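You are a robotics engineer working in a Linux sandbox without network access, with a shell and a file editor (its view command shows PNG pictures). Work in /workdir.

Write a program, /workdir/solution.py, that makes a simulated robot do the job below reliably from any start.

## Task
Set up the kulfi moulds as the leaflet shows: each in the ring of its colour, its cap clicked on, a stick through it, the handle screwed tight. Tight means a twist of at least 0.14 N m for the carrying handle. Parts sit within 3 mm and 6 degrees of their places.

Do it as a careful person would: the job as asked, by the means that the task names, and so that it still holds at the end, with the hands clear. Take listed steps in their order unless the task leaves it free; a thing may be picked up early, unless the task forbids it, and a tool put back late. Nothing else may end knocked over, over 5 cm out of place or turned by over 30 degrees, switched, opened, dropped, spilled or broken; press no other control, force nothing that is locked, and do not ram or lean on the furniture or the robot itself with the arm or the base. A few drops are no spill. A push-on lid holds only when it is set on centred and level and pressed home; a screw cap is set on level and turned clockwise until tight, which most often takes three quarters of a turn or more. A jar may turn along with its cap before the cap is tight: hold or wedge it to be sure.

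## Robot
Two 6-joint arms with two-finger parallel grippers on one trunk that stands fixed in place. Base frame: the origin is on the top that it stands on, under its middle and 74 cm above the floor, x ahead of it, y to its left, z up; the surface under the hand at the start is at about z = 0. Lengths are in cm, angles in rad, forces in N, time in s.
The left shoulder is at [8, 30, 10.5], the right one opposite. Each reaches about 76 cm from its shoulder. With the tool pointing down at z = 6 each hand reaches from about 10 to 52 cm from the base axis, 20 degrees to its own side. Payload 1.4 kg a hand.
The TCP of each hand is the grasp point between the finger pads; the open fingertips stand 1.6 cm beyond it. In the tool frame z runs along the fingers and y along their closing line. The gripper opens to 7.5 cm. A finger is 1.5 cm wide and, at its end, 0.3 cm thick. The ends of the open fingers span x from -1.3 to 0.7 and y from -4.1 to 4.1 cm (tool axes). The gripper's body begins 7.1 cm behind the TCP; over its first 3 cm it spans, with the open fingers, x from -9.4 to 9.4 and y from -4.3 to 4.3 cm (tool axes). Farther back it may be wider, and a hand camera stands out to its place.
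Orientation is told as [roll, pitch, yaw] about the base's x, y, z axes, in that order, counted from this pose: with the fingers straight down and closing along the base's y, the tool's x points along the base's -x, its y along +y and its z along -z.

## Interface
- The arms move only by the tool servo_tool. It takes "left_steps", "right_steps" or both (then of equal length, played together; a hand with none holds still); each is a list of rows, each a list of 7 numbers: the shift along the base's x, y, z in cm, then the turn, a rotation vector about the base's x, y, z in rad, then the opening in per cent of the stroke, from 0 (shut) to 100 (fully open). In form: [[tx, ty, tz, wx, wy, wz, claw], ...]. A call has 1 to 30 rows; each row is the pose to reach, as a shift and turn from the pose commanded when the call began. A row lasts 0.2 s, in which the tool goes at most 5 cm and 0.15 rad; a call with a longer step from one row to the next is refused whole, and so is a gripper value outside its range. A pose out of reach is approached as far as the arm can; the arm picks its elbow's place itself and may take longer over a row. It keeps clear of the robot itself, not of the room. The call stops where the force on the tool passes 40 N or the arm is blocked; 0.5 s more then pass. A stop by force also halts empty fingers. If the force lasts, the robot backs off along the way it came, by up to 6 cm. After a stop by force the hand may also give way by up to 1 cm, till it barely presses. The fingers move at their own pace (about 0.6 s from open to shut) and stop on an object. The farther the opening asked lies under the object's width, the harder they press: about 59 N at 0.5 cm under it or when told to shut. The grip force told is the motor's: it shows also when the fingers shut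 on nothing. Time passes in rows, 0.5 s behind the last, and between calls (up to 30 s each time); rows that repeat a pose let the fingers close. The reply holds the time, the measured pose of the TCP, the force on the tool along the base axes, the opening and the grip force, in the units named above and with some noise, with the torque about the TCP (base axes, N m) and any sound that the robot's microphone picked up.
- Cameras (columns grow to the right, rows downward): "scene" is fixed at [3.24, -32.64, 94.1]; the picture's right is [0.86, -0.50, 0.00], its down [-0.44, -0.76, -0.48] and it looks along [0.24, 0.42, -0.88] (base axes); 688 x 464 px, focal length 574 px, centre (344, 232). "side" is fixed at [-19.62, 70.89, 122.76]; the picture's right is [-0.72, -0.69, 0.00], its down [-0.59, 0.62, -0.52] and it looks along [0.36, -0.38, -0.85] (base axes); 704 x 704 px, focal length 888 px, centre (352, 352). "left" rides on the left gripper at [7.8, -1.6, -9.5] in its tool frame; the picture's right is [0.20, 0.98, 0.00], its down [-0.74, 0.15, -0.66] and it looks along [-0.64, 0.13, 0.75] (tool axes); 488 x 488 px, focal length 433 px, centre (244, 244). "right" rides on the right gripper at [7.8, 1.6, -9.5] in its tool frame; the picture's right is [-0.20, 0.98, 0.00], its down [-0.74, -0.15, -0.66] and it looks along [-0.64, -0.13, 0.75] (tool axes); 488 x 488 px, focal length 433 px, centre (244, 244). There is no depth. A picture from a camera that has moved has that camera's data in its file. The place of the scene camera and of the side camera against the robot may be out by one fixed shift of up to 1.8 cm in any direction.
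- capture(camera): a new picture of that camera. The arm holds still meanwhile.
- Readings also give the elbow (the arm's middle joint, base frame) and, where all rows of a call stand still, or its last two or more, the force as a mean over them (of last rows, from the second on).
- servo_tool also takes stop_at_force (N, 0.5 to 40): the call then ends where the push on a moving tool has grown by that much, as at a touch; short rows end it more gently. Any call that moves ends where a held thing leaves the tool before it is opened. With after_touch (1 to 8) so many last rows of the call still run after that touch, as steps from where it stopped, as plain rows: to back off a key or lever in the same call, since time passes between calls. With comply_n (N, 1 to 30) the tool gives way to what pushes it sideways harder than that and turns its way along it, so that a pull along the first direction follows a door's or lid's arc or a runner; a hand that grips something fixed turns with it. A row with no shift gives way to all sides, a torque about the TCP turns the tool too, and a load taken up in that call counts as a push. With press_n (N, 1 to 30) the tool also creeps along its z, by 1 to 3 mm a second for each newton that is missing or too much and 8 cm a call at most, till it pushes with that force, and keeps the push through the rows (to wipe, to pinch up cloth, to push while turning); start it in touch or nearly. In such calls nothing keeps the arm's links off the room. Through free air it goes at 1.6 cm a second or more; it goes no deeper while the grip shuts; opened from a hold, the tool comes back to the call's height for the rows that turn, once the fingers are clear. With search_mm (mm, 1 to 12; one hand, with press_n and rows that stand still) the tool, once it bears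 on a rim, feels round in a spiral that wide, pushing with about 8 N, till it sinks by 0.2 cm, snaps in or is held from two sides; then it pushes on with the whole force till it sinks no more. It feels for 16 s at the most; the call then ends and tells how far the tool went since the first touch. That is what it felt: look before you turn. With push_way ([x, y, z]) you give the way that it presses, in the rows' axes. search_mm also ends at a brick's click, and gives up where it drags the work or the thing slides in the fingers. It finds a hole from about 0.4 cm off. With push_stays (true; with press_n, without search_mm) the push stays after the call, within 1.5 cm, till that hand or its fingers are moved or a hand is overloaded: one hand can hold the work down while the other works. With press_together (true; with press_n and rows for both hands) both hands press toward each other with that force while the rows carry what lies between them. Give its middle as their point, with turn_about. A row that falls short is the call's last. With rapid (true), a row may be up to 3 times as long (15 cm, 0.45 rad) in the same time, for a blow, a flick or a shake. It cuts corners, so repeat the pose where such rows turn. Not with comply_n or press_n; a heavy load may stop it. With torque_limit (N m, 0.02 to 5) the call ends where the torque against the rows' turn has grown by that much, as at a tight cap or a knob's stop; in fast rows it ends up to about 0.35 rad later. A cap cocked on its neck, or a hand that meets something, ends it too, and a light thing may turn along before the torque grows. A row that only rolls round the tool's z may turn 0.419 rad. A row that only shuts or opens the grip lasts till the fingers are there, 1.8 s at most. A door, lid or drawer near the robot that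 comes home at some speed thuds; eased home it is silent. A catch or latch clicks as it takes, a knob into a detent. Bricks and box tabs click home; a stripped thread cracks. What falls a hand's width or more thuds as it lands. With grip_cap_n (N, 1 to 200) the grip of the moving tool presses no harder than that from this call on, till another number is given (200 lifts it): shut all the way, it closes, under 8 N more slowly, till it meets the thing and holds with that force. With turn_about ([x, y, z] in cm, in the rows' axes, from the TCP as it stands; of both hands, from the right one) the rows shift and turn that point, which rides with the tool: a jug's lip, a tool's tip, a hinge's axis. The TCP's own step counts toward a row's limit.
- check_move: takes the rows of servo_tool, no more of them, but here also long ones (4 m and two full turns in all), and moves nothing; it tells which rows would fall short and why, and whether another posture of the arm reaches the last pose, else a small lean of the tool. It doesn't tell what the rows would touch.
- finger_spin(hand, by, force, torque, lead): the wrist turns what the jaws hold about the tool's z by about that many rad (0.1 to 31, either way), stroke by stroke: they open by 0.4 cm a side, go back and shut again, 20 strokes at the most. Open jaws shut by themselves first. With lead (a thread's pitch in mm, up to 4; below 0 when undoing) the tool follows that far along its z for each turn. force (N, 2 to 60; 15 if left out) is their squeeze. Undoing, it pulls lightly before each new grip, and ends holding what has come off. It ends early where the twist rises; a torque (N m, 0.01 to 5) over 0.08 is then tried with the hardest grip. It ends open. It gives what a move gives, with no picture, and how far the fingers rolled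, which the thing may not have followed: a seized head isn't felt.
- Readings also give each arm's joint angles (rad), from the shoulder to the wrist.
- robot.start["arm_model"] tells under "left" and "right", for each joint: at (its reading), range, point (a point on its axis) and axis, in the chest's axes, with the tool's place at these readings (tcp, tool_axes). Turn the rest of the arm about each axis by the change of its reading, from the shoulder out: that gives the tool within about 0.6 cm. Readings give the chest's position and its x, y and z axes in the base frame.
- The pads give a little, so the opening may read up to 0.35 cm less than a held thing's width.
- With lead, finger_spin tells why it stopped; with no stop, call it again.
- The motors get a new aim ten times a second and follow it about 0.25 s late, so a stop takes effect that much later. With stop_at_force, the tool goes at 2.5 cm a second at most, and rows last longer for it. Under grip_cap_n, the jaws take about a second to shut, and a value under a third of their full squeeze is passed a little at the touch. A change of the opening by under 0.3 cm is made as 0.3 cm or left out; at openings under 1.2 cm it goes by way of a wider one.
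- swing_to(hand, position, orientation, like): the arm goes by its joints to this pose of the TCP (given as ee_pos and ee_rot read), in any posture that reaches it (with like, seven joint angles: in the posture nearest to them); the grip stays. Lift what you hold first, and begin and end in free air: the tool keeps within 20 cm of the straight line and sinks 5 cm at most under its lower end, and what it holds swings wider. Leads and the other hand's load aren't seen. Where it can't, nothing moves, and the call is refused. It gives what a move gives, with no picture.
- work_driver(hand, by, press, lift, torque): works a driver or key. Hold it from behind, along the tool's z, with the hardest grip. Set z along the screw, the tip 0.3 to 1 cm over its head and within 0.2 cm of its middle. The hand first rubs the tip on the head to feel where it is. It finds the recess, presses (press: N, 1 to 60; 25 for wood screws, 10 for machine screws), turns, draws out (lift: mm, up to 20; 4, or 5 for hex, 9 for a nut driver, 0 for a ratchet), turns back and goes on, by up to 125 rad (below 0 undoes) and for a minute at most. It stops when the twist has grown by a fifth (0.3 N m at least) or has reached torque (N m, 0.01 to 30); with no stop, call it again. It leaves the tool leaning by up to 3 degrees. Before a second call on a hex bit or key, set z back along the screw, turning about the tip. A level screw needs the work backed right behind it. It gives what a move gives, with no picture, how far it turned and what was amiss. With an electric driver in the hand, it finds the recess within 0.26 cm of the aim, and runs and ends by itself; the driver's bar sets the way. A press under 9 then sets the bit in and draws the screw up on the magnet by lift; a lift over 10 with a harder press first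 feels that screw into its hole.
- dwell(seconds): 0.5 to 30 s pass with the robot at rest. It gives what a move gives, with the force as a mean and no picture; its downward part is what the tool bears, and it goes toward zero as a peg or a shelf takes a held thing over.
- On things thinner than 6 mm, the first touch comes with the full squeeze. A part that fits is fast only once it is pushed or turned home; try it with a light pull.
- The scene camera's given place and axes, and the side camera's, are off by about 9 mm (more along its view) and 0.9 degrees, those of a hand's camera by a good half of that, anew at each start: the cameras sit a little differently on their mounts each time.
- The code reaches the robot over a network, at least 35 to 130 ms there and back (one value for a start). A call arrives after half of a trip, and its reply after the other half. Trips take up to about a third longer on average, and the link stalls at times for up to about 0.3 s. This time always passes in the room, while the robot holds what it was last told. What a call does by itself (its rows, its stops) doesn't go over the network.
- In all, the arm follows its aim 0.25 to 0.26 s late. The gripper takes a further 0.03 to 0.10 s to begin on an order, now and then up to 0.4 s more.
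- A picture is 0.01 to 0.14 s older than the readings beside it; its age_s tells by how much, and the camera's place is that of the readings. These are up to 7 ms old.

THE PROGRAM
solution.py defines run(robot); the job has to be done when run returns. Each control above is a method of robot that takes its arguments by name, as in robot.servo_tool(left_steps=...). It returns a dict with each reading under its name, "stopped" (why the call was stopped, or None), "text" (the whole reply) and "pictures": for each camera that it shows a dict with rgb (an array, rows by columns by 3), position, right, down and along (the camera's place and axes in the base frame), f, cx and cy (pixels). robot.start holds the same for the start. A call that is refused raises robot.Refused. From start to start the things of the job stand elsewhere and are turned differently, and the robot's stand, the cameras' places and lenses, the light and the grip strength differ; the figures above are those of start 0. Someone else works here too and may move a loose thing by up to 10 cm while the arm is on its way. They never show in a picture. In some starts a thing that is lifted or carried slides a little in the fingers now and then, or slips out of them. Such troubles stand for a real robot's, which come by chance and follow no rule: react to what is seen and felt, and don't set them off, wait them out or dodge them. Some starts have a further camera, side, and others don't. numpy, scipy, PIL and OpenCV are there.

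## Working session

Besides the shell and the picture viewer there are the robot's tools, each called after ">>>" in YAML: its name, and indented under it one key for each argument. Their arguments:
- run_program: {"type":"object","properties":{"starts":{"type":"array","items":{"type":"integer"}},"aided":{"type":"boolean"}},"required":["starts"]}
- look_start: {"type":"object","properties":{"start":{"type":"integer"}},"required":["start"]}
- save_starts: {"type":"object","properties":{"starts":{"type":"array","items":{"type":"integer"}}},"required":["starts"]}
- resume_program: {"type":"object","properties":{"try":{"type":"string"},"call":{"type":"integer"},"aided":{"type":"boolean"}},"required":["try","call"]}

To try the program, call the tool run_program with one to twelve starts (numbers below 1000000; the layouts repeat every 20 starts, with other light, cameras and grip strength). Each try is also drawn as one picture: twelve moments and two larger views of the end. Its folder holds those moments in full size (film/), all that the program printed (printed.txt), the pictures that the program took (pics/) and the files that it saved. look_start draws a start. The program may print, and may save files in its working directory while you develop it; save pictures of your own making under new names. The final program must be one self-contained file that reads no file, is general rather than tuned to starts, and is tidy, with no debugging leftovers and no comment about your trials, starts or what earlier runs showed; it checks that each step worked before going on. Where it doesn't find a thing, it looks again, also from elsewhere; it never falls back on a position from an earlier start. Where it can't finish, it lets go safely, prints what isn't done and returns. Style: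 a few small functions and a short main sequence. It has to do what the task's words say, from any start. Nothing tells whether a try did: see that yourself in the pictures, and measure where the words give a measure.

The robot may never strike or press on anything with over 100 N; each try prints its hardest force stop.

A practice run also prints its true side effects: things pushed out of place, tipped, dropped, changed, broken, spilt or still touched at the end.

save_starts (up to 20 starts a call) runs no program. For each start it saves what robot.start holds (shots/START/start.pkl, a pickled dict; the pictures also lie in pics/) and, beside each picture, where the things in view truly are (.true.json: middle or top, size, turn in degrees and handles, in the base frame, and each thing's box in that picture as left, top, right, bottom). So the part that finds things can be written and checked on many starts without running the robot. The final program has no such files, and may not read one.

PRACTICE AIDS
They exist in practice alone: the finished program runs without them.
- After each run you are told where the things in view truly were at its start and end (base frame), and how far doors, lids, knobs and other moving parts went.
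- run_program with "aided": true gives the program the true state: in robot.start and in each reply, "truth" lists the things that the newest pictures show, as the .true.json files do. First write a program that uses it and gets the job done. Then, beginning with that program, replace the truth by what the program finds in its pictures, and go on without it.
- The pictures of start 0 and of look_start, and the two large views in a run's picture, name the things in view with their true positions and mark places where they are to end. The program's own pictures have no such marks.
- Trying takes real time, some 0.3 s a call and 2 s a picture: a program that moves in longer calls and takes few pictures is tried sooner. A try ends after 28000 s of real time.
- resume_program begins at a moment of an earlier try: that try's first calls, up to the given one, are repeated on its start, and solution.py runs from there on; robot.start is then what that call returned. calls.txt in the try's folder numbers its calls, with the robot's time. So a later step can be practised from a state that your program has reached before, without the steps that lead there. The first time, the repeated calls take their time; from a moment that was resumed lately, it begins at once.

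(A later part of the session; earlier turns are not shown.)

>>> run_program:
  starts: [97,98,82,87,95,81,80,84,85,88,89,93]

```text
start 97: the program ran to its end; ended at 2651 s after 1328 calls; force stops 0; side effects: none; picture: runs/034_start97/film.png
truly, at the start (base frame, cm): kulfi stand middle [34.9, 15.3, 3.3], turned 99.0 degrees; yellow kulfi mould middle [16.4, 28.4, 4.4], turned -97.0 degrees; bamboo stick middle [40.7, -3.5, 7.7], turned 90.0 degrees; green kulfi mould middle [13.1, 42.7, 1.7], turned 81.0 degrees; bamboo stick middle [40.7, -8.5, 7.7], turned 90.0 degrees; pink kulfi mould middle [37.9, 32.3, 5.3], turned 88.0 degrees; bamboo stick middle [40.7, -13.5, 7.7], turned 90.0 degrees; blue kulfi mould middle [44.3, 46.7, 5.3], turned 154.0 degrees; bamboo stick middle [44.7, -3.5, 7.7], turned 90.0 degrees; orange kulfi mould middle [24.7, 38.1, 5.3], turned 170.0 degrees; bamboo stick middle [44.7, -8.5, 7.7], turned 90.0 degrees; white kulfi mould middle [30.1, 51.8, 5.3], turned 134.0 degrees; bamboo stick middle [44.7, -13.5, 7.7], turned 90.0 degrees; yellow mould cap middle [5.9, -15.2, 1.0], turned -44.0 degrees; green mould cap middle [30.7, -20.0, 1.7], turned -73.0 degrees; pink mould cap middle [21.7, -8.5, 1.9], turned 90.0 degrees
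truly, at the end (base frame, cm): kulfi stand middle [34.6, 15.1, 3.3], turned 100.0 degrees; yellow kulfi mould middle [33.4, 21.9, 5.1], turned -96.0 degrees; bamboo stick middle [27.9, 17.4, 7.9], turned 91.0 degrees; green kulfi mould middle [28.0, 17.4, 5.1], turned 100.0 degrees; bamboo stick middle [29.4, 10.5, 7.9], turned 97.0 degrees; pink kulfi mould middle [29.3, 10.5, 5.1], turned 89.0 degrees; bamboo stick middle [36.0, 8.1, 7.9], turned 108.0 degrees; blue kulfi mould middle [35.9, 8.1, 5.1], turned 153.0 degrees; bamboo stick middle [33.4, 21.8, 7.9], turned 159.0 degrees; orange kulfi mould middle [41.2, 12.7, 5.1], turned 169.0 degrees; bamboo stick middle [40.1, 19.5, 7.9], turned 87.0 degrees; white kulfi mould middle [40.0, 19.6, 5.1], turned 136.0 degrees; bamboo stick middle [41.3, 12.7, 7.9], turned 103.0 degrees; yellow mould cap middle [33.4, 21.9, 9.7], turned 57.0 degrees; green mould cap middle [28.0, 17.4, 9.7], turned -95.0 degrees; pink mould cap middle [29.3, 10.5, 9.7], turned 90.0 degrees
Mishap: the handle isn't where it was
Mishap: the handle doesn't lie about
Mishap: the handle doesn't lie about
KeyboardInterrupt: dev budget

start 98: the program ran to its end; ended at 2650 s after 1342 calls; force stops 0; side effects: kulfi cap orange is still touched; picture: runs/034_start98/film.png
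truly, at the start (base frame, cm): kulfi stand middle [27.5, 26.2, 3.3], turned -88.0 degrees; yellow kulfi mould middle [24.6, 43.8, 5.3], turned 23.0 degrees; bamboo stick middle [35.7, 6.5, 7.7], turned 90.0 degrees; green kulfi mould middle [13.7, 60.6, 5.3], turned -73.0 degrees; bamboo stick middle [35.7, 1.5, 7.7], turned 90.0 degrees; pink kulfi mould middle [35.0, 65.8, 1.8], turned 172.0 degrees; bamboo stick middle [35.7, -3.5, 7.7], turned 90.0 degrees; blue kulfi mould middle [14.5, 46.6, 5.3], turned 78.0 degrees; bamboo stick middle [39.7, 6.5, 7.7], turned 90.0 degrees; orange kulfi mould middle [31.8, 43.7, 5.3], turned -80.0 degrees; bamboo stick middle [39.7, 1.5, 7.7], turned 90.0 degrees; white kulfi mould middle [20.3, 57.9, 5.3], turned 180.0 degrees; bamboo stick middle [39.7, -3.5, 7.7], turned 90.0 degrees; yellow mould cap middle [8.8, -8.3, 1.0], turned -108.0 degrees; green mould cap middle [21.1, 8.6, 1.9], turned 94.0 degrees; pink mould cap middle [13.4, 1.4, 1.9], turned -33.0 degrees
truly, at the end (base frame, cm): kulfi stand middle [27.5, 26.1, 3.3], turned -88.0 degrees; yellow kulfi mould middle [27.7, 19.1, 5.1], turned 22.0 degrees; bamboo stick middle [35.7, 5.2, 7.7], turned 95.0 degrees; green kulfi mould middle [33.6, 22.8, 5.1], turned 168.0 degrees; bamboo stick middle [36.1, 0.2, 7.7], turned 95.0 degrees; pink kulfi mould middle [33.5, 29.8, 5.1], turned -26.0 degrees; bamboo stick middle [36.6, -4.8, 7.7], turned 95.0 degrees; bamboo stick middle [39.6, 5.5, 7.7], turned 95.0 degrees; orange kulfi mould middle [21.4, 29.4, 5.1], turned -58.0 degrees; bamboo stick middle [40.1, 0.5, 7.7], turned 95.0 degrees; white kulfi mould middle [21.6, 22.5, 5.1], turned 50.0 degrees; bamboo stick middle [40.6, -4.4, 7.7], turned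 95.0 degrees; yellow mould cap middle [27.7, 19.1, 9.7], turned -108.0 degrees; green mould cap middle [33.6, 22.8, 9.7], turned 95.0 degrees; pink mould cap middle [33.5, 29.8, 9.7], turned -34.0 degrees; blue mould cap middle [27.4, 33.1, 9.7], turned 97.0 degrees
Mishap: the orange cap isn't where it was
Mishap: the orange cap isn't where it was
Mishap: the left hand hasn't got the orange cap
Mishap: the orange cap doesn't go in
Mishap: the orange cap doesn't go in
Mishap: the orange cap isn't where it was
Mishap: the orange cap isn't where it was
Mishap: the orange cap doesn't go in
KeyboardInterrupt: dev budget

start 82: the program ran to its end; ended at 1948 s after 1010 calls; force stops 0; side effects: none; picture: runs/034_start82/film.png
truly, at the start (base frame, cm): kulfi stand middle [33.0, 11.0, 3.3], turned -90.0 degrees; yellow kulfi mould middle [28.8, 30.5, 5.3], turned 90.0 degrees; bamboo stick middle [42.1, -8.7, 7.7], turned 92.0 degrees; green kulfi mould middle [32.7, 50.9, 1.7], turned 0.0 degrees; bamboo stick middle [42.3, -13.7, 7.7], turned 92.0 degrees; pink kulfi mould middle [44.3, 44.3, 5.3], turned 40.0 degrees; bamboo stick middle [42.4, -18.7, 7.7], turned 92.0 degrees; blue kulfi mould middle [21.3, 27.0, 5.3], turned -16.0 degrees; bamboo stick middle [46.1, -8.6, 7.7], turned 92.0 degrees; orange kulfi mould middle [37.5, 37.4, 5.3], turned 4.0 degrees; bamboo stick middle [46.3, -13.6, 7.7], turned 92.0 degrees; white kulfi mould middle [20.6, 34.9, 5.3], turned 158.0 degrees; bamboo stick middle [46.4, -18.6, 7.7], turned 92.0 degrees; yellow mould cap middle [11.6, -15.9, 1.0], turned 173.0 degrees; green mould cap middle [39.3, -25.5, 1.7], turned 97.0 degrees; pink mould cap middle [23.3, -17.0, 1.9], turned 161.0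 degrees
truly, at the end (base frame, cm): kulfi stand middle [33.4, 11.2, 3.3], turned -94.0 degrees; yellow kulfi mould middle [32.9, 4.2, 5.1], turned 85.0 degrees; bamboo stick middle [27.6, 15.3, 7.8], turned 89.0 degrees; green kulfi mould middle [39.2, 7.3, 5.1], turned -135.0 degrees; bamboo stick middle [33.9, 18.4, 7.9], turned 92.0 degrees; pink kulfi mould middle [39.8, 14.3, 5.1], turned 35.0 degrees; bamboo stick middle [27.2, 8.1, 7.9], turned 83.0 degrees; blue kulfi mould middle [33.9, 18.3, 5.1], turned -23.0 degrees; bamboo stick middle [39.9, 14.3, 7.8], turned 90.0 degrees; orange kulfi mould middle [27.6, 15.2, 5.1], turned 1.0 degrees; bamboo stick middle [33.0, 4.2, 7.9], turned 80.0 degrees; white kulfi mould middle [27.1, 8.2, 5.1], turned 42.0 degrees; bamboo stick middle [39.3, 7.2, 7.9], turned 84.0 degrees; yellow mould cap middle [32.9, 4.2, 9.7], turned -91.0 degrees; green mould cap middle [39.2, 7.3, 9.7], turned 149.0 degrees; pink mould cap middle [39.8, 14.3, 9.7], turned 154.0 degrees
The kulfi set is put together.
179 pics 1010 calls

start 87: the program ran to its end; ended at 2656 s after 1478 calls; force stops 0; side effects: kulfi stick is still touched; picture: runs/034_start87/film.png
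truly, at the start (base frame, cm): kulfi stand middle [30.3, 15.7, 3.3], turned 8.0 degrees; yellow kulfi mould middle [15.9, 33.7, 5.3], turned -98.0 degrees; bamboo stick middle [35.7, -3.5, 7.7], turned 90.0 degrees; green kulfi mould middle [15.2, 56.8, 1.8], turned 15.0 degrees; bamboo stick middle [35.7, -8.5, 7.7], turned 90.0 degrees; pink kulfi mould middle [22.5, 35.3, 5.3], turned -63.0 degrees; bamboo stick middle [35.7, -13.5, 7.7], turned 90.0 degrees; blue kulfi mould middle [43.3, 44.2, 4.4], turned 137.0 degrees; bamboo stick middle [39.7, -3.5, 7.7], turned 90.0 degrees; orange kulfi mould middle [37.4, 55.8, 1.7], turned -171.0 degrees; bamboo stick middle [39.7, -8.5, 7.7], turned 90.0 degrees; white kulfi mould middle [23.7, 49.7, 5.3], turned -73.0 degrees; bamboo stick middle [39.7, -13.5, 7.7], turned 90.0 degrees; yellow mould cap middle [13.7, -19.1, 1.6], turned 165.0 degrees; green mould cap middle [26.8, -20.0, 1.7], turned -72.0 degrees; pink mould cap middle [11.1, -7.9, 1.5], turned 84.0 degrees
truly, at the end (base frame, cm): kulfi stand middle [30.3, 15.7, 3.3], turned 8.0 degrees; yellow kulfi mould middle [37.2, 16.7, 5.1], turned -98.0 degrees; bamboo stick middle [26.0, 21.2, 7.9], turned 89.0 degrees; green kulfi mould middle [32.9, 22.2, 5.1], turned -133.0 degrees; bamboo stick middle [32.9, 22.1, 7.9], turned 91.0 degrees; pink kulfi mould middle [25.9, 21.2, 5.1], turned -60.0 degrees; bamboo stick middle [34.8, 20.2, 22.1], turned -3.0 degrees; blue kulfi mould middle [23.4, 14.7, 5.1], turned 134.0 degrees; bamboo stick middle [23.4, 14.7, 7.9], turned 150.0 degrees; orange kulfi mould middle [27.7, 9.1, 5.1], turned 99.0 degrees; bamboo stick middle [27.6, 9.1, 7.9], turned 91.0 degrees; white kulfi mould middle [34.7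, 10.2, 5.2], turned -167.0 degrees; bamboo stick middle [37.2, 16.7, 7.9], turned 90.0 degrees; yellow mould cap middle [37.2, 16.7, 9.7], turned 164.0 degrees; green mould cap middle [32.9, 22.1, 9.7], turned -23.0 degrees; pink mould cap middle [25.9, 21.2, 9.7], turned 115.0 degrees
Mishap: the white stick can't be put there as it is held
Mishap: the white stick doesn't go in
Mishap: the white stick can't be taken as planned
Mishap: the place for the white stick is out of sight
KeyboardInterrupt: dev budget

start 95: the program ran to its end; ended at 2398 s after 1219 calls; force stops 0; side effects: none; picture: runs/034_start95/film.png
truly, at the start (base frame, cm): kulfi stand middle [28.0, 16.0, 3.3], turned -90.0 degrees; yellow kulfi mould middle [30.4, 41.5, 5.3], turned -178.0 degrees; bamboo stick middle [35.7, -3.5, 7.7], turned 90.0 degrees; green kulfi mould middle [15.2, 43.0, 5.3], turned 37.0 degrees; bamboo stick middle [35.7, -8.5, 7.7], turned 90.0 degrees; pink kulfi mould middle [38.0, 38.0, 5.3], turned 155.0 degrees; blue kulfi mould middle [27.2, 30.8, 5.3], turned -24.0 degrees; bamboo stick middle [39.7, -3.5, 7.7], turned 90.0 degrees; orange kulfi mould middle [37.5, 51.3, 5.3], turned -22.0 degrees; white kulfi mould middle [18.0, 53.9, 4.4], turned 16.0 degrees; yellow mould cap middle [12.4, -16.7, 1.8], turned 57.0 degrees; green mould cap middle [35.5, -18.6, 1.9], turned -5.0 degrees; pink mould cap middle [13.5, -8.1, 1.9], turned 17.0 degrees; blue mould cap middle [29.1, -8.3, 1.9], turned -138.0 degrees; orange mould cap middle [15.3, 0.8, 1.9], turned -153.0 degrees; white mould cap middle [24.5, 1.4, 1.9], turned 18.0 degrees
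truly, at the end (base frame, cm): kulfi stand middle [28.3, 16.2, 3.3], turned -92.0 degrees; yellow kulfi mould middle [28.0, 9.2, 5.1], turned 178.0 degrees; bamboo stick middle [22.4, 20.0, 7.9], turned 113.0 degrees; green kulfi mould middle [34.1, 12.4, 5.1], turned -107.0 degrees; bamboo stick middle [22.1, 13.0, 7.9], turned 91.0 degrees; pink kulfi mould middle [34.5, 19.4, 5.1], turned 152.0 degrees; bamboo stick middle [28.0, 9.2, 7.9], turned 86.0 degrees; blue kulfi mould middle [28.6, 23.2, 5.1], turned -24.0 degrees; bamboo stick middle [28.5, 23.1, 7.9], turned 158.0 degrees; orange kulfi mould middle [22.4, 19.9, 5.1], turned -54.0 degrees; bamboo stick middle [34.4, 19.4, 7.9], turned 90.0 degrees; white kulfi mould middle [22.1, 12.9, 5.1], turned -83.0 degrees; bamboo stick middle [34.2, 12.4, 7.9], turned 81.0 degrees; yellow mould cap middle [28.0, 9.2, 9.7], turned 40.0 degrees; green mould cap middle [34.1, 12.4, 9.7], turned 27.0 degrees; pink mould cap middle [34.5, 19.4, 9.7], turned 12.0 degrees
Mishap: the stick is caught
Mishap: the green stick isn't where it was
Mishap: the left hand hasn't got the handle
Mishap: the left arm was stopped: stopped in row 7 (left hand): the held thing left the tool; the commanded pose is now the measured one
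Mishap: the handle doesn't lie about
The kulfi set is put together.
271 pics 1219 calls

start 81: the program ran to its end; ended at 1940 s after 1046 calls; force stops 0; side effects: none; picture: runs/034_start81/film.png
truly, at the start (base frame, cm): kulfi stand middle [33.0, -18.9, 3.3], turned -92.0 degrees; yellow kulfi mould middle [35.3, 8.8, 5.3], turned 147.0 degrees; bamboo stick middle [40.5, -38.7, 7.7], turned 92.0 degrees; green kulfi mould middle [18.6, 15.9, 5.3], turned 114.0 degrees; bamboo stick middle [40.7, -43.5, 7.7], turned 90.0 degrees; pink kulfi mould middle [39.0, 20.8, 1.7], turned 171.0 degrees; bamboo stick middle [40.7, -48.5, 7.7], turned 90.0 degrees; blue kulfi mould middle [13.1, 2.0, 1.7], turned -93.0 degrees; bamboo stick middle [44.7, -38.5, 7.7], turned 90.0 degrees; orange kulfi mould middle [41.0, -1.2, 5.3], turned 11.0 degrees; bamboo stick middle [44.7, -43.5, 7.7], turned 90.0 degrees; white kulfi mould middle [26.6, 7.3, 5.3], turned 180.0 degrees; bamboo stick middle [44.7, -48.5, 7.7], turned 90.0 degrees; yellow mould cap middle [19.5, -43.4, 1.9], turned -170.0 degrees; green mould cap middle [40.4, -55.5, 1.6], turned -134.0 degrees; pink mould cap middle [3.5, -46.0, 1.0], turned -136.0 degrees
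truly, at the end (base frame, cm): kulfi stand middle [33.0, -18.9, 3.3], turned -92.0 degrees; yellow kulfi mould middle [32.8, -26.0, 5.1], turned 37.0 degrees; bamboo stick middle [38.9, -34.1, 7.7], turned 136.0 degrees; green kulfi mould middle [38.9, -22.7, 5.1], turned 116.0 degrees; bamboo stick middle [38.9, -22.7, 7.9], turned 87.0 degrees; pink kulfi mould middle [39.3, -15.7, 5.1], turned -26.0 degrees; bamboo stick middle [27.0, -15.1, 7.8], turned 85.0 degrees; blue kulfi mould middle [33.3, -12.0, 5.1], turned -22.0 degrees; bamboo stick middle [26.8, -22.1, 7.9], turned -169.0 degrees; orange kulfi mould middle [27.1, -15.2, 5.1], turned 11.0 degrees; bamboo stick middle [33.2, -12.0, 7.8], turned 91.0 degrees; white kulfi mould middle [26.8, -22.2, 5.1], turned 176.0 degrees; bamboo stick middle [32.8, -25.9, 7.9], turned -179.0 degrees; yellow mould cap middle [32.8, -26.0, 9.7], turned -101.0 degrees; green mould cap middle [38.9, -22.7, 9.7], turned -30.0 degrees; pink mould cap middle [39.3, -15.7, 9.7], turned 25.0 degrees
Mishap: something is in the way of taking the yellow mould
Mishap: the white stick isn't where it was
Mishap: the orange stick isn't where it was
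Mishap: something is in the way of taking the pink stick
Mishap: something is in the way of taking the pink stick
Mishap: something is in the way of taking the pink stick
Mishap: the pink stick isn't where it was
Mishap: the pink stick isn't where it was
Mishap: the pink stick isn't where it was
Mishap: the pink stick isn't where it was
Mishap: no way to take the pink stick home
Stopped: not every stick could be put in its place
Not done: pink stick, handle
256 pics 1046 calls

start 80: the program ran to its end; ended at 1268 s after 690 calls; force stops 0; side effects: wash basket was pushed out of place; picture: runs/034_start80/film.png
truly, at the start (base frame, cm): kulfi stand middle [33.0, 21.0, 3.3], turned -90.0 degrees; yellow kulfi mould middle [29.4, 38.2, 5.3], turned -112.0 degrees; bamboo stick middle [40.7, 1.5, 7.7], turned 90.0 degrees; green kulfi mould middle [13.4, 55.9, 1.7], turned -94.0 degrees; bamboo stick middle [40.7, -3.5, 7.7], turned 90.0 degrees; pink kulfi mould middle [42.9, 55.9, 5.3], turned -45.0 degrees; bamboo stick middle [40.7, -8.5, 7.7], turned 90.0 degrees; blue kulfi mould middle [21.4, 40.7, 5.3], turned 90.0 degrees; bamboo stick middle [44.7, 1.5, 7.7], turned 90.0 degrees; orange kulfi mould middle [37.6, 48.6, 5.3], turned 76.0 degrees; bamboo stick middle [44.7, -3.5, 7.7], turned 90.0 degrees; white kulfi mould middle [21.0, 47.2, 5.3], turned -135.0 degrees; bamboo stick middle [44.7, -8.5, 7.7], turned 90.0 degrees; yellow mould cap middle [7.6, -13.7, 1.0], turned 6.0 degrees; green mould cap middle [47.5, -15.4, 1.4], turned -58.0 degrees; pink mould cap middle [21.7, -3.5, 1.9], turned 90.0 degrees
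truly, at the end (base frame, cm): kulfi stand middle [33.0, 21.0, 3.3], turned -90.0 degrees; yellow kulfi mould middle [33.0, 14.1, 5.1], turned -109.0 degrees; bamboo stick middle [40.1, 5.7, 7.7], turned 95.0 degrees; green kulfi mould middle [39.0, 17.6, 5.1], turned 105.0 degrees; bamboo stick middle [40.6, 0.6, 7.7], turned 93.0 degrees; pink kulfi mould middle [39.1, 24.5, 5.1], turned -46.0 degrees; bamboo stick middle [40.7, -4.6, 7.7], turned 101.0 degrees; blue kulfi mould middle [33.0, 27.9, 5.1], turned 42.0 degrees; bamboo stick middle [44.0, 5.7, 7.7], turned 97.0 degrees; orange kulfi mould middle [26.9, 24.5, 5.1], turned 79.0 degrees; bamboo stick middle [44.3, 0.7, 7.7], turned 99.0 degrees; white kulfi mould middle [26.9, 17.5, 5.1], turned 95.0 degrees; bamboo stick middle [44.7, -4.3, 7.7], turned 102.0 degrees; yellow mould cap middle [33.0, 14.1, 9.7], turned 96.0 degrees; green mould cap middle [16.6, 6.1, 1.8], turned 53.0 degrees; pink mould cap middle [39.1, 24.5, 9.7], turned 90.0 degrees
Mishap: the right hand hasn't got the green cap
Mishap: the green cap has moved
Mishap: something is in the way of taking the green cap
Mishap: the right hand hasn't got the green cap
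Mishap: the right arm was stopped: stopped in row 3 (right hand): the arm was blocked (hand on something outside); the commanded pose is now the measured one
Mishap: something is in the way of taking the green cap
Mishap: something is in the way of taking the green cap
Mishap: something is in the way of taking the green cap
Mishap: the right hand hasn't got the green cap
Mishap: something is in the way of taking the green cap
Stopped: not every cap could be put in its place
Not done: green cap, stick, stick, stick, stick, stick, stick, handle
149 pics 690 calls

start 84: the program ran to its end; ended at 1799 s after 899 calls; force stops 0; side effects: none; picture: runs/034_start84/film.png
truly, at the start (base frame, cm): kulfi stand middle [38.5, 20.0, 3.3], turned -88.0 degrees; yellow kulfi mould middle [29.9, 37.3, 5.3], turned 39.0 degrees; green kulfi mould middle [36.2, 62.2, 1.8], turned -21.0 degrees; bamboo stick middle [40.7, -3.5, 7.7], turned 90.0 degrees; pink kulfi mould middle [34.6, 48.2, 5.3], turned -50.0 degrees; bamboo stick middle [40.7, -8.5, 7.7], turned 90.0 degrees; blue kulfi mould middle [20.9, 37.3, 5.3], turned 158.0 degrees; orange kulfi mould middle [43.5, 51.5, 5.3], turned 72.0 degrees; bamboo stick middle [44.7, -3.5, 7.7], turned 90.0 degrees; white kulfi mould middle [20.1, 52.7, 5.3], turned -123.0 degrees; bamboo stick middle [44.7, -8.5, 7.7], turned 90.0 degrees; yellow mould cap middle [21.4, -13.0, 1.9], turned 78.0 degrees; green mould cap middle [30.7, -11.1, 1.9], turned 90.0 degrees; pink mould cap middle [20.3, -4.0, 1.9], turned 173.0 degrees; blue mould cap middle [38.4, -15.2, 1.7], turned -26.0 degrees; orange mould cap middle [21.7, 4.1, 1.9], turned 90.0 degrees
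truly, at the end (base frame, cm): kulfi stand middle [38.5, 20.0, 3.3], turned -88.0 degrees; yellow kulfi mould middle [38.8, 13.0, 5.1], turned 38.0 degrees; green kulfi mould middle [44.6, 16.6, 5.1], turned -26.0 degrees; bamboo stick middle [38.3, 26.8, 7.8], turned 92.0 degrees; pink kulfi mould middle [44.5, 23.7, 5.1], turned -48.0 degrees; bamboo stick middle [44.7, 16.6, 7.9], turned 91.0 degrees; blue kulfi mould middle [38.3, 26.9, 5.1], turned 98.0 degrees; bamboo stick middle [32.6, 16.3, 7.9], turned 91.0 degrees; bamboo stick middle [44.5, 23.7, 7.9], turned 148.0 degrees; white kulfi mould middle [32.6, 16.2, 5.1], turned 147.0 degrees; bamboo stick middle [38.8, 13.0, 7.9], turned 91.0 degrees; yellow mould cap middle [38.8, 13.0, 9.7], turned 138.0 degrees; green mould cap middle [44.6, 16.6, 9.7], turned 90.0 degrees; pink mould cap middle [44.5, 23.7, 9.7], turned 173.0 degrees; blue mould cap middle [38.3, 26.9, 9.7], turned 32.0 degrees; orange mould cap middle [32.3, 23.2, 9.7], turned 91.0 degrees
The kulfi set is put together.
167 pics 899 calls

start 85: the program ran to its end; ended at 2653 s after 1547 calls; force stops 0; side effects: kulfi stick is still touched; picture: runs/034_start85/film.png
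truly, at the start (base frame, cm): kulfi stand middle [33.0, 11.0, 3.3], turned -90.0 degrees; yellow kulfi mould middle [28.1, 34.0, 5.3], turned -108.0 degrees; bamboo stick middle [40.7, -8.5, 7.7], turned 90.0 degrees; green kulfi mould middle [23.3, 48.2, 4.4], turned 111.0 degrees; bamboo stick middle [40.7, -13.5, 7.7], turned 90.0 degrees; pink kulfi mould middle [36.4, 33.1, 5.3], turned -108.0 degrees; bamboo stick middle [40.7, -18.5, 7.7], turned 90.0 degrees; blue kulfi mould middle [17.1, 23.2, 4.4], turned -12.0 degrees; bamboo stick middle [44.7, -8.5, 7.7], turned 90.0 degrees; orange kulfi mould middle [51.1, 37.3, 1.7], turned -99.0 degrees; bamboo stick middle [44.7, -13.5, 7.7], turned 90.0 degrees; white kulfi mould middle [33.0, 50.9, 1.7], turned 0.0 degrees; bamboo stick middle [44.7, -18.5, 7.7], turned 90.0 degrees; yellow mould cap middle [23.1, -13.3, 1.9], turned 0.0 degrees; green mould cap middle [31.4, -24.9, 1.8], turned -14.0 degrees; pink mould cap middle [11.2, -14.0, 1.0], turned 10.0 degrees
truly, at the end (base frame, cm): kulfi stand middle [33.0, 11.0, 3.3], turned -90.0 degrees; yellow kulfi mould middle [33.1, 4.0, 5.2], turned -82.0 degrees; bamboo stick middle [27.1, 14.5, 7.9], turned 91.0 degrees; green kulfi mould middle [39.1, 7.4, 5.1], turned 31.0 degrees; bamboo stick middle [33.2, 18.1, 7.8], turned 107.0 degrees; pink kulfi mould middle [39.0, 14.5, 5.1], turned -103.0 degrees; bamboo stick middle [27.0, 7.4, 7.9], turned 141.0 degrees; blue kulfi mould middle [33.1, 18.1, 5.1], turned -13.0 degrees; bamboo stick middle [39.1, 14.5, 7.9], turned 90.0 degrees; orange kulfi mould middle [27.0, 14.5, 5.1], turned 168.0 degrees; bamboo stick middle [10.1, 65.9, 36.2], turned -163.0 degrees; white kulfi mould middle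 [26.9, 7.5, 5.1], turned -130.0 degrees; bamboo stick middle [39.1, 7.4, 7.9], turned 90.0 degrees; yellow mould cap middle [34.6, 3.2, 9.4], turned 30.0 degrees; green mould cap middle [39.1, 7.4, 9.7], turned 0.0 degrees; pink mould cap middle [39.0, 14.5, 9.7], turned 63.0 degrees
Mishap: the yellow stick doesn't go in
Mishap: the right hand hasn't got the yellow stick
Mishap: the stick is stuck
KeyboardInterrupt: dev budget

start 88: the program ran to its end; ended at 1997 s after 1080 calls; force stops 0; side effects: none; picture: runs/034_start88/film.png
truly, at the start (base frame, cm): kulfi stand middle [33.0, 21.0, 3.3], turned -90.0 degrees; yellow kulfi mould middle [25.5, 37.2, 5.3], turned -31.0 degrees; bamboo stick middle [40.7, 1.5, 7.7], turned 90.0 degrees; green kulfi mould middle [20.0, 56.4, 5.3], turned 5.0 degrees; bamboo stick middle [40.7, -3.5, 7.7], turned 90.0 degrees; pink kulfi mould middle [36.9, 37.2, 5.3], turned 118.0 degrees; bamboo stick middle [40.7, -8.5, 7.7], turned 90.0 degrees; blue kulfi mould middle [42.5, 50.2, 5.3], turned -7.0 degrees; bamboo stick middle [44.7, 1.5, 7.7], turned 90.0 degrees; orange kulfi mould middle [16.3, 33.1, 4.4], turned 165.0 degrees; bamboo stick middle [44.7, -3.5, 7.7], turned 90.0 degrees; white kulfi mould middle [29.4, 53.8, 5.3], turned -81.0 degrees; bamboo stick middle [44.7, -8.5, 7.7], turned 90.0 degrees; yellow mould cap middle [3.9, -9.8, 1.0], turned 38.0 degrees; green mould cap middle [33.1, -13.5, 1.9], turned 130.0 degrees; pink mould cap middle [17.4, -2.7, 1.8], turned 100.0 degrees
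truly, at the end (base frame, cm): kulfi stand middle [32.8, 21.0, 3.3], turned -91.0 degrees; yellow kulfi mould middle [32.8, 14.0, 5.1], turned -32.0 degrees; bamboo stick middle [26.8, 24.6, 7.9], turned 85.0 degrees; green kulfi mould middle [38.9, 17.5, 5.1], turned -6.0 degrees; bamboo stick middle [33.1, 28.0, 7.8], turned 87.0 degrees; pink kulfi mould middle [38.9, 24.4, 5.1], turned 119.0 degrees; bamboo stick middle [38.9, 24.4, 7.9], turned 94.0 degrees; blue kulfi mould middle [33.0, 28.1, 5.1], turned -39.0 degrees; bamboo stick middle [26.6, 17.5, 7.9], turned 153.0 degrees; orange kulfi mould middle [26.8, 24.6, 5.1], turned 165.0 degrees; bamboo stick middle [32.7, 13.9, 7.9], turned 87.0 degrees; white kulfi mould middle [26.7, 17.6, 5.1], turned -162.0 degrees; bamboo stick middle [38.9, 17.4, 7.9], turned 80.0 degrees; yellow mould cap middle [32.8, 14.0, 9.7], turned 37.0 degrees; green mould cap middle [38.9, 17.5, 9.7], turned 129.0 degrees; pink mould cap middle [38.9, 24.4, 9.7], turned -129.0 degrees
Mishap: the left arm was stopped: out of reach
The kulfi set is put together.
191 pics 1080 calls

start 89: the program ran to its end; ended at 2088 s after 1103 calls; force stops 0; side effects: none; picture: runs/034_start89/film.png
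truly, at the start (base frame, cm): kulfi stand middle [28.0, 21.0, 3.3], turned -90.0 degrees; yellow kulfi mould middle [23.9, 32.4, 4.8], turned -4.0 degrees; bamboo stick middle [34.9, 1.1, 7.7], turned 93.0 degrees; green kulfi mould middle [12.8, 51.0, 5.3], turned -35.0 degrees; bamboo stick middle [35.1, -3.9, 7.7], turned 93.0 degrees; pink kulfi mould middle [34.0, 34.8, 5.3], turned 87.0 degrees; bamboo stick middle [35.3, -8.9, 7.7], turned 93.0 degrees; blue kulfi mould middle [22.7, 41.2, 5.3], turned 40.0 degrees; bamboo stick middle [38.9, 1.3, 7.7], turned 93.0 degrees; orange kulfi mould middle [31.5, 45.5, 5.3], turned 91.0 degrees; bamboo stick middle [39.1, -3.7, 7.7], turned 93.0 degrees; white kulfi mould middle [21.3, 54.7, 5.3], turned 177.0 degrees; bamboo stick middle [39.3, -8.7, 7.7], turned 93.0 degrees; yellow mould cap middle [13.1, -12.7, 1.9], turned 105.0 degrees; green mould cap middle [26.2, -14.8, 1.9], turned -176.0 degrees; pink mould cap middle [10.1, -4.6, 1.4], turned 18.0 degrees
truly, at the end (base frame, cm): kulfi stand middle [28.2, 21.0, 3.3], turned -91.0 degrees; yellow kulfi mould middle [28.1, 14.0, 5.1], turned 48.0 degrees; bamboo stick middle [28.4, 28.0, 7.9], turned -171.0 degrees; green kulfi mould middle [34.2, 17.4, 5.1], turned -169.0 degrees; bamboo stick middle [22.1, 24.7, 7.9], turned 105.0 degrees; pink kulfi mould middle [34.3, 24.4, 5.1], turned 84.0 degrees; bamboo stick middle [28.2, 14.0, 7.9], turned 95.0 degrees; blue kulfi mould middle [28.4, 28.1, 5.1], turned -22.0 degrees; bamboo stick middle [34.3, 17.5, 7.9], turned 134.0 degrees; orange kulfi mould middle [22.2, 24.6, 5.1], turned 104.0 degrees; bamboo stick middle [22.1, 17.6, 7.9], turned 98.0 degrees; white kulfi mould middle [22.1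, 17.7, 5.1], turned 89.0 degrees; bamboo stick middle [34.4, 24.3, 7.9], turned 93.0 degrees; yellow mould cap middle [28.1, 14.0, 9.7], turned 164.0 degrees; green mould cap middle [34.2, 17.4, 9.7], turned -80.0 degrees; pink mould cap middle [34.3, 24.4, 9.7], turned -41.0 degrees
Mishap: the stick is caught
Mishap: the blue stick isn't where it was
Mishap: the left hand hasn't got the blue stick
Mishap: the green stick isn't where it was
The kulfi set is put together.
210 pics 1103 calls

start 93: the program ran to its end; ended at 1031 s after 561 calls; force stops 0; side effects: kulfi mould orange is still touched; picture: runs/034_start93/film.png
truly, at the start (base frame, cm): kulfi stand middle [28.0, 21.0, 3.3], turned -90.0 degrees; yellow kulfi mould middle [39.4, 52.3, 5.3], turned -92.0 degrees; bamboo stick middle [35.7, 1.5, 7.7], turned 90.0 degrees; green kulfi mould middle [26.0, 57.8, 4.4], turned 24.0 degrees; bamboo stick middle [35.7, -3.5, 7.7], turned 90.0 degrees; pink kulfi mould middle [31.1, 48.9, 5.3], turned 146.0 degrees; bamboo stick middle [35.7, -8.5, 7.7], turned 90.0 degrees; blue kulfi mould middle [37.4, 38.4, 5.3], turned -65.0 degrees; bamboo stick middle [39.7, 1.5, 7.7], turned 90.0 degrees; orange kulfi mould middle [23.0, 37.2, 5.3], turned -18.0 degrees; bamboo stick middle [39.7, -3.5, 7.7], turned 90.0 degrees; white kulfi mould middle [18.2, 51.1, 5.3], turned -4.0 degrees; bamboo stick middle [39.7, -8.5, 7.7], turned 90.0 degrees; yellow mould cap middle [13.0, -14.6, 1.5], turned -117.0 degrees; green mould cap middle [30.7, -14.2, 1.9], turned 112.0 degrees; pink mould cap middle [9.8, -1.3, 1.0], turned -94.0 degrees
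truly, at the end (base frame, cm): kulfi stand middle [28.0, 21.0, 3.3], turned -90.0 degrees; yellow kulfi mould middle [28.0, 14.1, 5.1], turned -172.0 degrees; bamboo stick middle [35.7, 1.5, 7.7], turned 90.0 degrees; green kulfi mould middle [34.2, 17.5, 5.1], turned 12.0 degrees; bamboo stick middle [35.7, -3.5, 7.7], turned 90.0 degrees; pink kulfi mould middle [34.1, 24.4, 5.1], turned 145.0 degrees; bamboo stick middle [35.7, -8.5, 7.7], turned 90.0 degrees; blue kulfi mould middle [28.0, 28.0, 5.1], turned -64.0 degrees; bamboo stick middle [39.7, 1.5, 7.7], turned 90.0 degrees; orange kulfi mould middle [21.9, 24.6, 5.2], turned -60.0 degrees; bamboo stick middle [39.7, -3.5, 7.7], turned 90.0 degrees; white kulfi mould middle [21.9, 17.5, 5.1], turned 34.0 degrees; bamboo stick middle [39.7, -8.5, 7.7], turned 90.0 degrees; yellow mould cap middle [28.0, 14.1, 9.7], turned -24.0 degrees; green mould cap middle [34.2, 17.5, 9.7], turned 109.0 degrees; pink mould cap middle [9.8, -1.3, 1.0], turned -94.0 degrees
Mishap: the left arm was stopped: stopped in row 7 (left hand): the held thing left the tool; the commanded pose is now the measured one
Mishap: the orange cap isn't where it was
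Mishap: the orange cap isn't where it was
Mishap: no clear way for the arm
Mishap: no clear way for the arm
Mishap: no clear way for the arm
Mishap: no clear way for the arm
Mishap: no clear way for the arm
Mishap: no clear way for the arm
Mishap: no clear way for the arm
Mishap: no clear way for the arm
Stopped: not every cap could be put in its place
Not done: pink cap, orange cap, stick, stick, stick, stick, stick, stick, handle
124 pics 561 calls
```

```bash
cd /workdir; cat dev/ev.sh; echo; awk '/MOVE.*orange cap/{f=1} f' runs/034_start93/events.txt | grep -v -E 'settle' | cut -c1-150 | head -50
```

```text
#!/bin/bash
# ev.sh run [grep-v pattern]
grep -a -v -E "${2:-settle|let_go}" /workdir/runs/$1/events.txt | grep -a -E '^c[0-9]' | cut -d' ' -f2,4- | sed 's/\[ */[/g; s/  */ /g' | cut -c1-${3:-130}

c352 p81 t667 MOVE 10 call 352 orange cap left 2.7 False 0.6
c355 p82 t676 fit CAP orange f0.93 s0.44 n126 [-0.28  0.24  0.2 ] [-0.2 -0.7 -0.1]
c355 p82 t676 search orange cap 1 0.35 
c355 p82 t676 fit CAP orange f0.93 s0.44 n126 [-0.27  0.24  0.2 ] [-0.1 -0.9 -0.1]
c355 p82 t676 FAILED the orange cap isn't where it was
c380 p92 t734 search orange cap 10 0.6 
c380 p92 t734 MOVE 11 call 355 blue cap left 2.9 False 0.6
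c385 p93 t754 fit CAP blue f0.96 s0.83 n125 [-0.05  0.13  0.31] [-0.  -0.5  0. ]
c385 p93 t754 .spot blue cap 
c387 p94 t756 fit CAP blue f0.94 s0.77 n126 [-0.04  0.01  0.05] [-0.2  0.2 -0.1]
c387 p94 t756 .spot blue cap 
c390 p94 t761 .take blue cap left cost 2.9 tilt 6 w 4.95 held [-0.42  0.    1.55]
c392 p95 t767 fit CAP blue f0.93 s0.81 n103 [-0.06 -0.04  0.13] [ 0.7  1.4 -0.1]
c392 p95 t767 fit ? stand f0.00 s0.76 n292 [-0.11  0.09 -0.21] [ 0.6 -1.   0.3]
c392 p95 t767 fit Mould.top blue f0.99 s0.73 n76 [0.12 0.22 0.  ] [ 1.5 -0.6  0. ]
c392 p95 t767 .find_seat [-0.11 -0.18  1.83  1.32 -0.    0.11] tilt 8
c398 p96 t772 fit CAP blue f0.99 s0.76 n103 [-0.01 -0.01 -0.01] [ 0.2  0.1 -0. ]
c398 p96 t772 fit ? stand f0.00 s0.72 n277 [-0.09  0.01 -0.11] [ 0.8 -0.5  0.2]
c398 p96 t772 fit Mould.top blue f0.99 s0.79 n56 [-0.01  0.25 -0.  ] [ 1.6 -0.5  0. ]
c398 p96 t772 miss [0.1  0.03] 1.56 [-2.03 -0.78]
c400 p96 t775 ready [-0.02 -0.01  9.71] [ 0.4 -0.1 -0.5]
c401 p96 t777 dipped [-0.24  0.02  8.83] [ 0.4 -0.7  0.4]
c401 p96 t777 enter [-0.24  0.02  8.83] [ 0.4 -0.7  0.4]
c402 p96 t778 press [-0.27  0.01  8.78] [-0.7  1.   4.6]
c403 p96 t780 press [-0.28  0.08  8.69] [-1.1  0.3 10. ]
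c404 p96 t781 press [-0.3   0.08  8.65] [ 0.6  0.4 13.6]
c405 p96 t783 press [-0.33 -0.02  8.56] [ 0.9  0.2 18.5]
c406 p96 t784 ## None ['heard: snap']
c406 p96 t784 press [-0.38  0.13  8.32] [ 0.1 -0.2 22.1]
c409 p96 t789 .let_go
c409 p96 t789 MOVE 12 call 409 yellow cap left 3.8 False 0.5
c411 p97 t795 fit CAP yellow f0.90 s0.84 n126 [-0.04  0.18  0.37] [ 0.6 -0.   0.2]
c411 p97 t795 .spot yellow cap 
c413 p98 t797 fit CAP yellow f0.90 s0.80 n127 [ 0.11  0.04 -0.05] [-0.2  0.  -0.1]
c413 p98 t797 .spot yellow cap 
c421 p98 t808 .take yellow cap left cost 3.8 tilt 8 w 4.95 held [-0.56  0.    1.4 ]
c423 p99 t813 fit CAP yellow f0.76 s0.83 n100 [-0.1  -0.02 -0.09] [ 0.6 -0.9 -0.2]
c423 p99 t813 fit ? stand f0.00 s0.70 n237 [-0.04 -0.03 -0.02] [-0.2  0.1 -0.5]
c423 p99 t813 fit Mould.top yellow f0.99 s0.93 n69 [ 0.07  0.09 -0.  ] [ 0.4 -1.1  0. ]
c423 p99 t813 .find_seat [-0.68 -0.19  1.94  1.02  0.12 -0.28] tilt 20
c430 p100 t819 fit CAP yellow f0.74 s0.84 n100 [ 0.01 -0.02  0.01] [ 0.   0.1 -0. ]
c430 p100 t819 fit ? stand f0.00 s0.78 n237 [ 0.12 -0.1  -0.17] [ 0.2 -0.3 -0. ]
c430 p100 t819 fit Mould.top yellow f0.97 s0.78 n63 [ 0.18  0.03 -0.  ] [-0.1 -0.6 -0. ]
c430 p100 t819 miss [-0.07  0.03] 1.89 [-0.3   1.42]
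c434 p100 t824 ready [-0.01 -0.02  9.53] [0.9 0.3 1.3]
c435 p100 t826 dipped [-0.19  0.05  8.96] [-1.3  1.1  1.7]
c435 p100 t826 enter [-0.19  0.05  8.96] [-1.3  1.1  1.7]
c436 p100 t827 press [-0.24  0.09  8.87] [-0.7  0.5  5.4]
c437 p100 t828 press [-0.29  0.02  8.81] [-3.2  1.2 11.4]
c438 p100 t830 press [-0.35  0.07  8.76] [ 0.   0.3 15.5]
```

```bash
cd /workdir && grep -a -E 'orange cap|CAP orange' runs/034_start98/events.txt | cut -c1-130 | head -60
```

```text
c69 p27 t171 search orange cap 25 0.49 
c84 p33 t222 search orange cap 31 0.49 
c88 p35 t230 search orange cap 33 0.51 
c324 p73 t611 MOVE 9 call 324 orange cap left 2.7 False 0.6
c327 p74 t623 fit CAP orange f0.93 s0.44 n125 [-0.08  0.38  0.19] [-0.3 -1.5 -0.1]
c327 p74 t623 search orange cap 1 0.3 
c327 p74 t623 fit CAP orange f0.93 s0.44 n125 [-0.09  0.39  0.2 ] [ 0.  -1.4  0.5]
c327 p74 t623 FAILED the orange cap isn't where it was
c353 p84 t690 search orange cap 10 0.49 
c357 p86 t696 search orange cap 12 0.51 
c440 p99 t823 MOVE 13 call 440 orange cap left 3.5 False 0.3
c442 p100 t830 fit CAP orange f0.93 s0.36 n124 [0.1  0.6  0.27] [-1.2  0.3 -0.1]
c442 p100 t830 search orange cap 1 0.28 
c442 p100 t830 fit CAP orange f0.93 s0.36 n124 [0.1  0.6  0.28] [-1.1  0.1  0.1]
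c442 p100 t830 FAILED the orange cap isn't where it was
c468 p110 t894 search orange cap 10 0.51 
c472 p112 t901 search orange cap 12 0.55 
c525 p120 t988 MOVE 16 call 525 orange cap left 4.7 False 0.1
c527 p121 t993 fit CAP orange f0.99 s0.49 n124 [-0.57  0.13 -0.  ] [-1.5 -1.8 -0.6]
c527 p121 t993 .spot orange cap 
c529 p122 t994 fit CAP orange f0.97 s0.83 n123 [ 0.58 -0.19 -0.07] [ -9.3 -13.8  -0. ]
c529 p122 t994 .spot orange cap 
c536 p122 t1004 FAILED the left hand hasn't got the orange cap
c536 p122 t1004 FAILED the left hand hasn't got the orange cap
c563 p132 t1062 search orange cap 10 0.45 
c567 p134 t1068 search orange cap 12 0.45 
c571 p136 t1072 search orange cap 14 0.47 
c571 p136 t1072 MOVE 17 call 539 orange cap left 5.2 False 0.2
c576 p137 t1092 fit CAP orange f0.96 s0.54 n124 [0.27 0.26 0.07] [-0.  -0.2  0. ]
c576 p137 t1092 .spot orange cap 
c578 p138 t1094 fit CAP orange f0.96 s0.53 n124 [ 0.08  0.04 -0.05] [-0.3 -0.2 -0. ]
c578 p138 t1094 .spot orange cap 
c584 p138 t1102 .take orange cap left cost 5.2 tilt 1 w 5.02 held [-0.19  0.    1.79]
c587 p139 t1114 fit CAP orange f0.99 s0.48 n107 [ 0.44 -0.11 -0.08] [1.7 0.6 0. ]
c587 p139 t1114 fit CAP orange f0.99 s0.30 n87 [0.65 0.04 0.25] [-0.4  5.8 -0.4]
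c587 p139 t1114 fit CAP orange f0.96 s0.34 n100 [ 0.8   0.01 -0.31] [0.5 9.  0.3]
c587 p139 t1114 fit CAP orange f0.99 s0.34 n101 [ 0.5   0.03 -0.28] [0.  1.1 0. ]
c587 p139 t1114 fit CAP orange f0.99 s0.35 n102 [ 0.24  0.03 -0.37] [-0.  -7.5 -0. ]
c587 p139 t1114 fit CAP orange f0.99 s0.47 n107 [ 0.72 -0.11 -0.02] [1.7 9.6 0. ]
c587 p139 t1114 fit CAP orange f0.99 s0.48 n107 [ 0.44 -0.11 -0.08] [1.7 0.6 0. ]
c587 p139 t1114 fit CAP orange f0.99 s0.33 n106 [ 0.03  0.04 -0.26] [ 0.7  1.9 -0.1]
c587 p139 t1114 fit CAP orange f0.99 s0.31 n109 [-0.75  0.11  0.14] [-0.1 -2.   0. ]
c587 p139 t1114 fit CAP orange f0.99 s0.34 n117 [-1.21  0.2   1.05] [  0.5 -12.6  -0.1]
c587 p139 t1114 fit CAP orange f0.99 s0.31 n96 [ 0.08  0.1  -1.34] [ 0.1  4.6 -0. ]
c587 p139 t1114 fit CAP orange f0.99 s0.38 n84 [-0.25  0.02 -0.95] [-0.   5.6  0. ]
c593 p140 t1122 fit CAP orange f0.99 s0.47 n107 [-0.02  0.02  0.01] [ 0. -0.  0.]
c593 p140 t1122 fit CAP orange f0.99 s0.31 n105 [ 1.07 -0.06  0.42] [ 0.6 -3.   0.6]
c593 p140 t1122 fit CAP orange f0.99 s0.35 n104 [-0.11  0.17  0.57] [0.3 6.8 0.2]
c593 p140 t1122 fit CAP orange f0.99 s0.34 n103 [ 0.66 -0.02 -0.14] [0.1 3.1 0. ]
c593 p140 t1122 fit CAP orange f0.99 s0.33 n108 [ 0.54 -0.07  0.18] [0.7 7.8 0.1]
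c593 p140 t1122 fit CAP orange f0.99 s0.47 n107 [ 0.25  0.02 -0.  ] [-0.   8.9  0. ]
c593 p140 t1122 fit CAP orange f0.99 s0.47 n107 [-0.02  0.02  0.01] [-0.  -0.1 -0. ]
c593 p140 t1122 fit CAP orange f0.99 s0.47 n107 [-0.28  0.02  0.07] [-0. -9. -0.]
c593 p140 t1122 fit CAP orange f0.99 s0.35 n105 [-0.66  0.15  0.  ] [-0.5 -7.5  0.1]
c593 p140 t1122 fit CAP orange f0.99 s0.29 n95 [-0.58  0.03 -0.38] [-0.4  1.   0.2]
c593 p140 t1122 fit CAP orange f0.99 s0.28 n94 [ 0.02 -0.07 -1.04] [-0.   1.1  0. ]
c593 p140 t1122 fit CAP orange f0.99 s0.37 n93 [-0.74  0.   -0.31] [ 0.9  3.4 -0.9]
c596 p141 t1128 fit CAP orange f0.99 s0.48 n107 [0.05 0.   0.01] [-0.1 -0.  -0. ]
c596 p141 t1128 fit CAP orange f0.99 s0.33 n106 [0.89 0.1  0.81] [-0.2 -1.6 -0.3]
c596 p141 t1128 fit CAP orange f0.99 s0.33 n87 [ 0.13  0.13 -0.17] [-0.3 -4.  -0.3]
```

```bash
cd /workdir && grep -a -i -E 'handle' runs/034_start97/events.txt | cut -c1-130 | head -40
```

```text
c71 p27 t187 search handle 26 0.62 
c293 p63 t543 MOVE 9 call 293 handle left 2.6 [14.05 61.29  0.95] 1.8
c296 p64 t558 fit HANDLE white f0.92 s0.50 n128 [-0.17 -0.44 -0.56] [ 0.2 -0.1  0.5]
c296 p64 t558 .spot handle 
c298 p65 t560 fit HANDLE white f0.90 s0.48 n125 [0.01 0.01 0.15] [ 1.1 -0.4 -0.2]
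c298 p65 t560 .spot handle 
c302 p65 t567 .take handle left cost 2.6 tilt 16 w 0.72 held [-0.97  0.    4.68]
c304 p66 t573 fit HANDLE white f0.60 s0.47 n57 [-0.6  -0.11  0.  ] [ 0.  -2.5 -0.1]
c946 p179 t1635 MOVE 26 call 946 handle left 3.5 False 0.0
c950 p180 t1664 fit HANDLE white f0.02 s0.30 n92 [-0.59 -0.38 -0.28] [-0.   2.3  0.8]
c950 p180 t1664 search handle 1 0.22 
c950 p180 t1664 fit HANDLE white f0.02 s0.30 n92 [-0.59 -0.38 -0.28] [-0.   2.3  0.8]
c950 p180 t1664 fit HANDLE white f0.01 s0.26 n82 [-0.12 -0.66 -0.19] [-0.1  4.   1.4]
c950 p180 t1664 FAILED the handle isn't where it was
c972 p190 t1715 search handle 10 0.22 
c996 p200 t1779 search handle 20 0.36 
c1002 p203 t1797 search handle 23 0.41 
c1016 p210 t1830 fit HANDLE white f0.96 s0.30 n458 [-0.15 -0.36 -0.07] [ 1.3 -0.8 -0. ]
c1016 p210 t1830 fit HANDLE white f0.96 s0.30 n458 [-0.15 -0.36 -0.07] [ 1.3 -0.8 -0. ]
c1016 p210 t1830 fit HANDLE white f0.96 s0.30 n458 [-0.15 -0.36 -0.07] [ 1.3 -0.8 -0. ]
c1016 p210 t1830 fit HANDLE white f0.96 s0.30 n458 [-0.15 -0.36 -0.07] [ 1.3 -0.8 -0. ]
c1016 p210 t1830 inspect handle 0.3 0.96 [-0.32 -0.63 -0.07]
c1016 p210 t1830 FAILED the handle doesn't lie about
c1038 p220 t1881 search handle 10 0.21 
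c1061 p230 t1934 search handle 20 0.31 
c1069 p234 t1949 search handle 24 0.4 
c1087 p241 t1998 fit HANDLE white f0.79 s0.30 n577 [-0.29  0.12 -0.24] [ 0.2 -1.1 -0. ]
c1087 p241 t1998 fit HANDLE white f0.79 s0.30 n577 [-0.29  0.12 -0.24] [ 0.2 -1.1 -0. ]
c1087 p241 t1998 fit HANDLE white f0.79 s0.30 n577 [-0.29  0.12 -0.24] [ 0.2 -1.1 -0. ]
c1087 p241 t1998 fit HANDLE white f0.79 s0.30 n577 [-0.29  0.12 -0.24] [ 0.2 -1.1 -0. ]
c1087 p241 t1998 fit HANDLE white f0.79 s0.30 n577 [-0.29  0.12 -0.24] [ 0.2 -1.1 -0. ]
c1087 p241 t1998 inspect handle 0.3 0.79 [-0.51  0.07 -0.25]
c1087 p241 t1998 FAILED the handle doesn't lie about
c1109 p251 t2048 search handle 10 0.38 
c1113 p253 t2055 search handle 12 0.39 
c1116 p255 t2063 search handle 14 0.42 
c1116 p255 t2063 MOVE 29 call 1087 handle left 6.4 False 0.1
c1118 p256 t2073 fit HANDLE white f0.87 s0.75 n82 [-0.22  0.26 -0.5 ] [-0.   1.   0.2]
c1118 p256 t2073 .spot handle 
c1120 p257 t2075 fit HANDLE white f0.88 s0.74 n77 [ 0.19 -0.07 -0.02] [-0.   0.1 -0.4]
```

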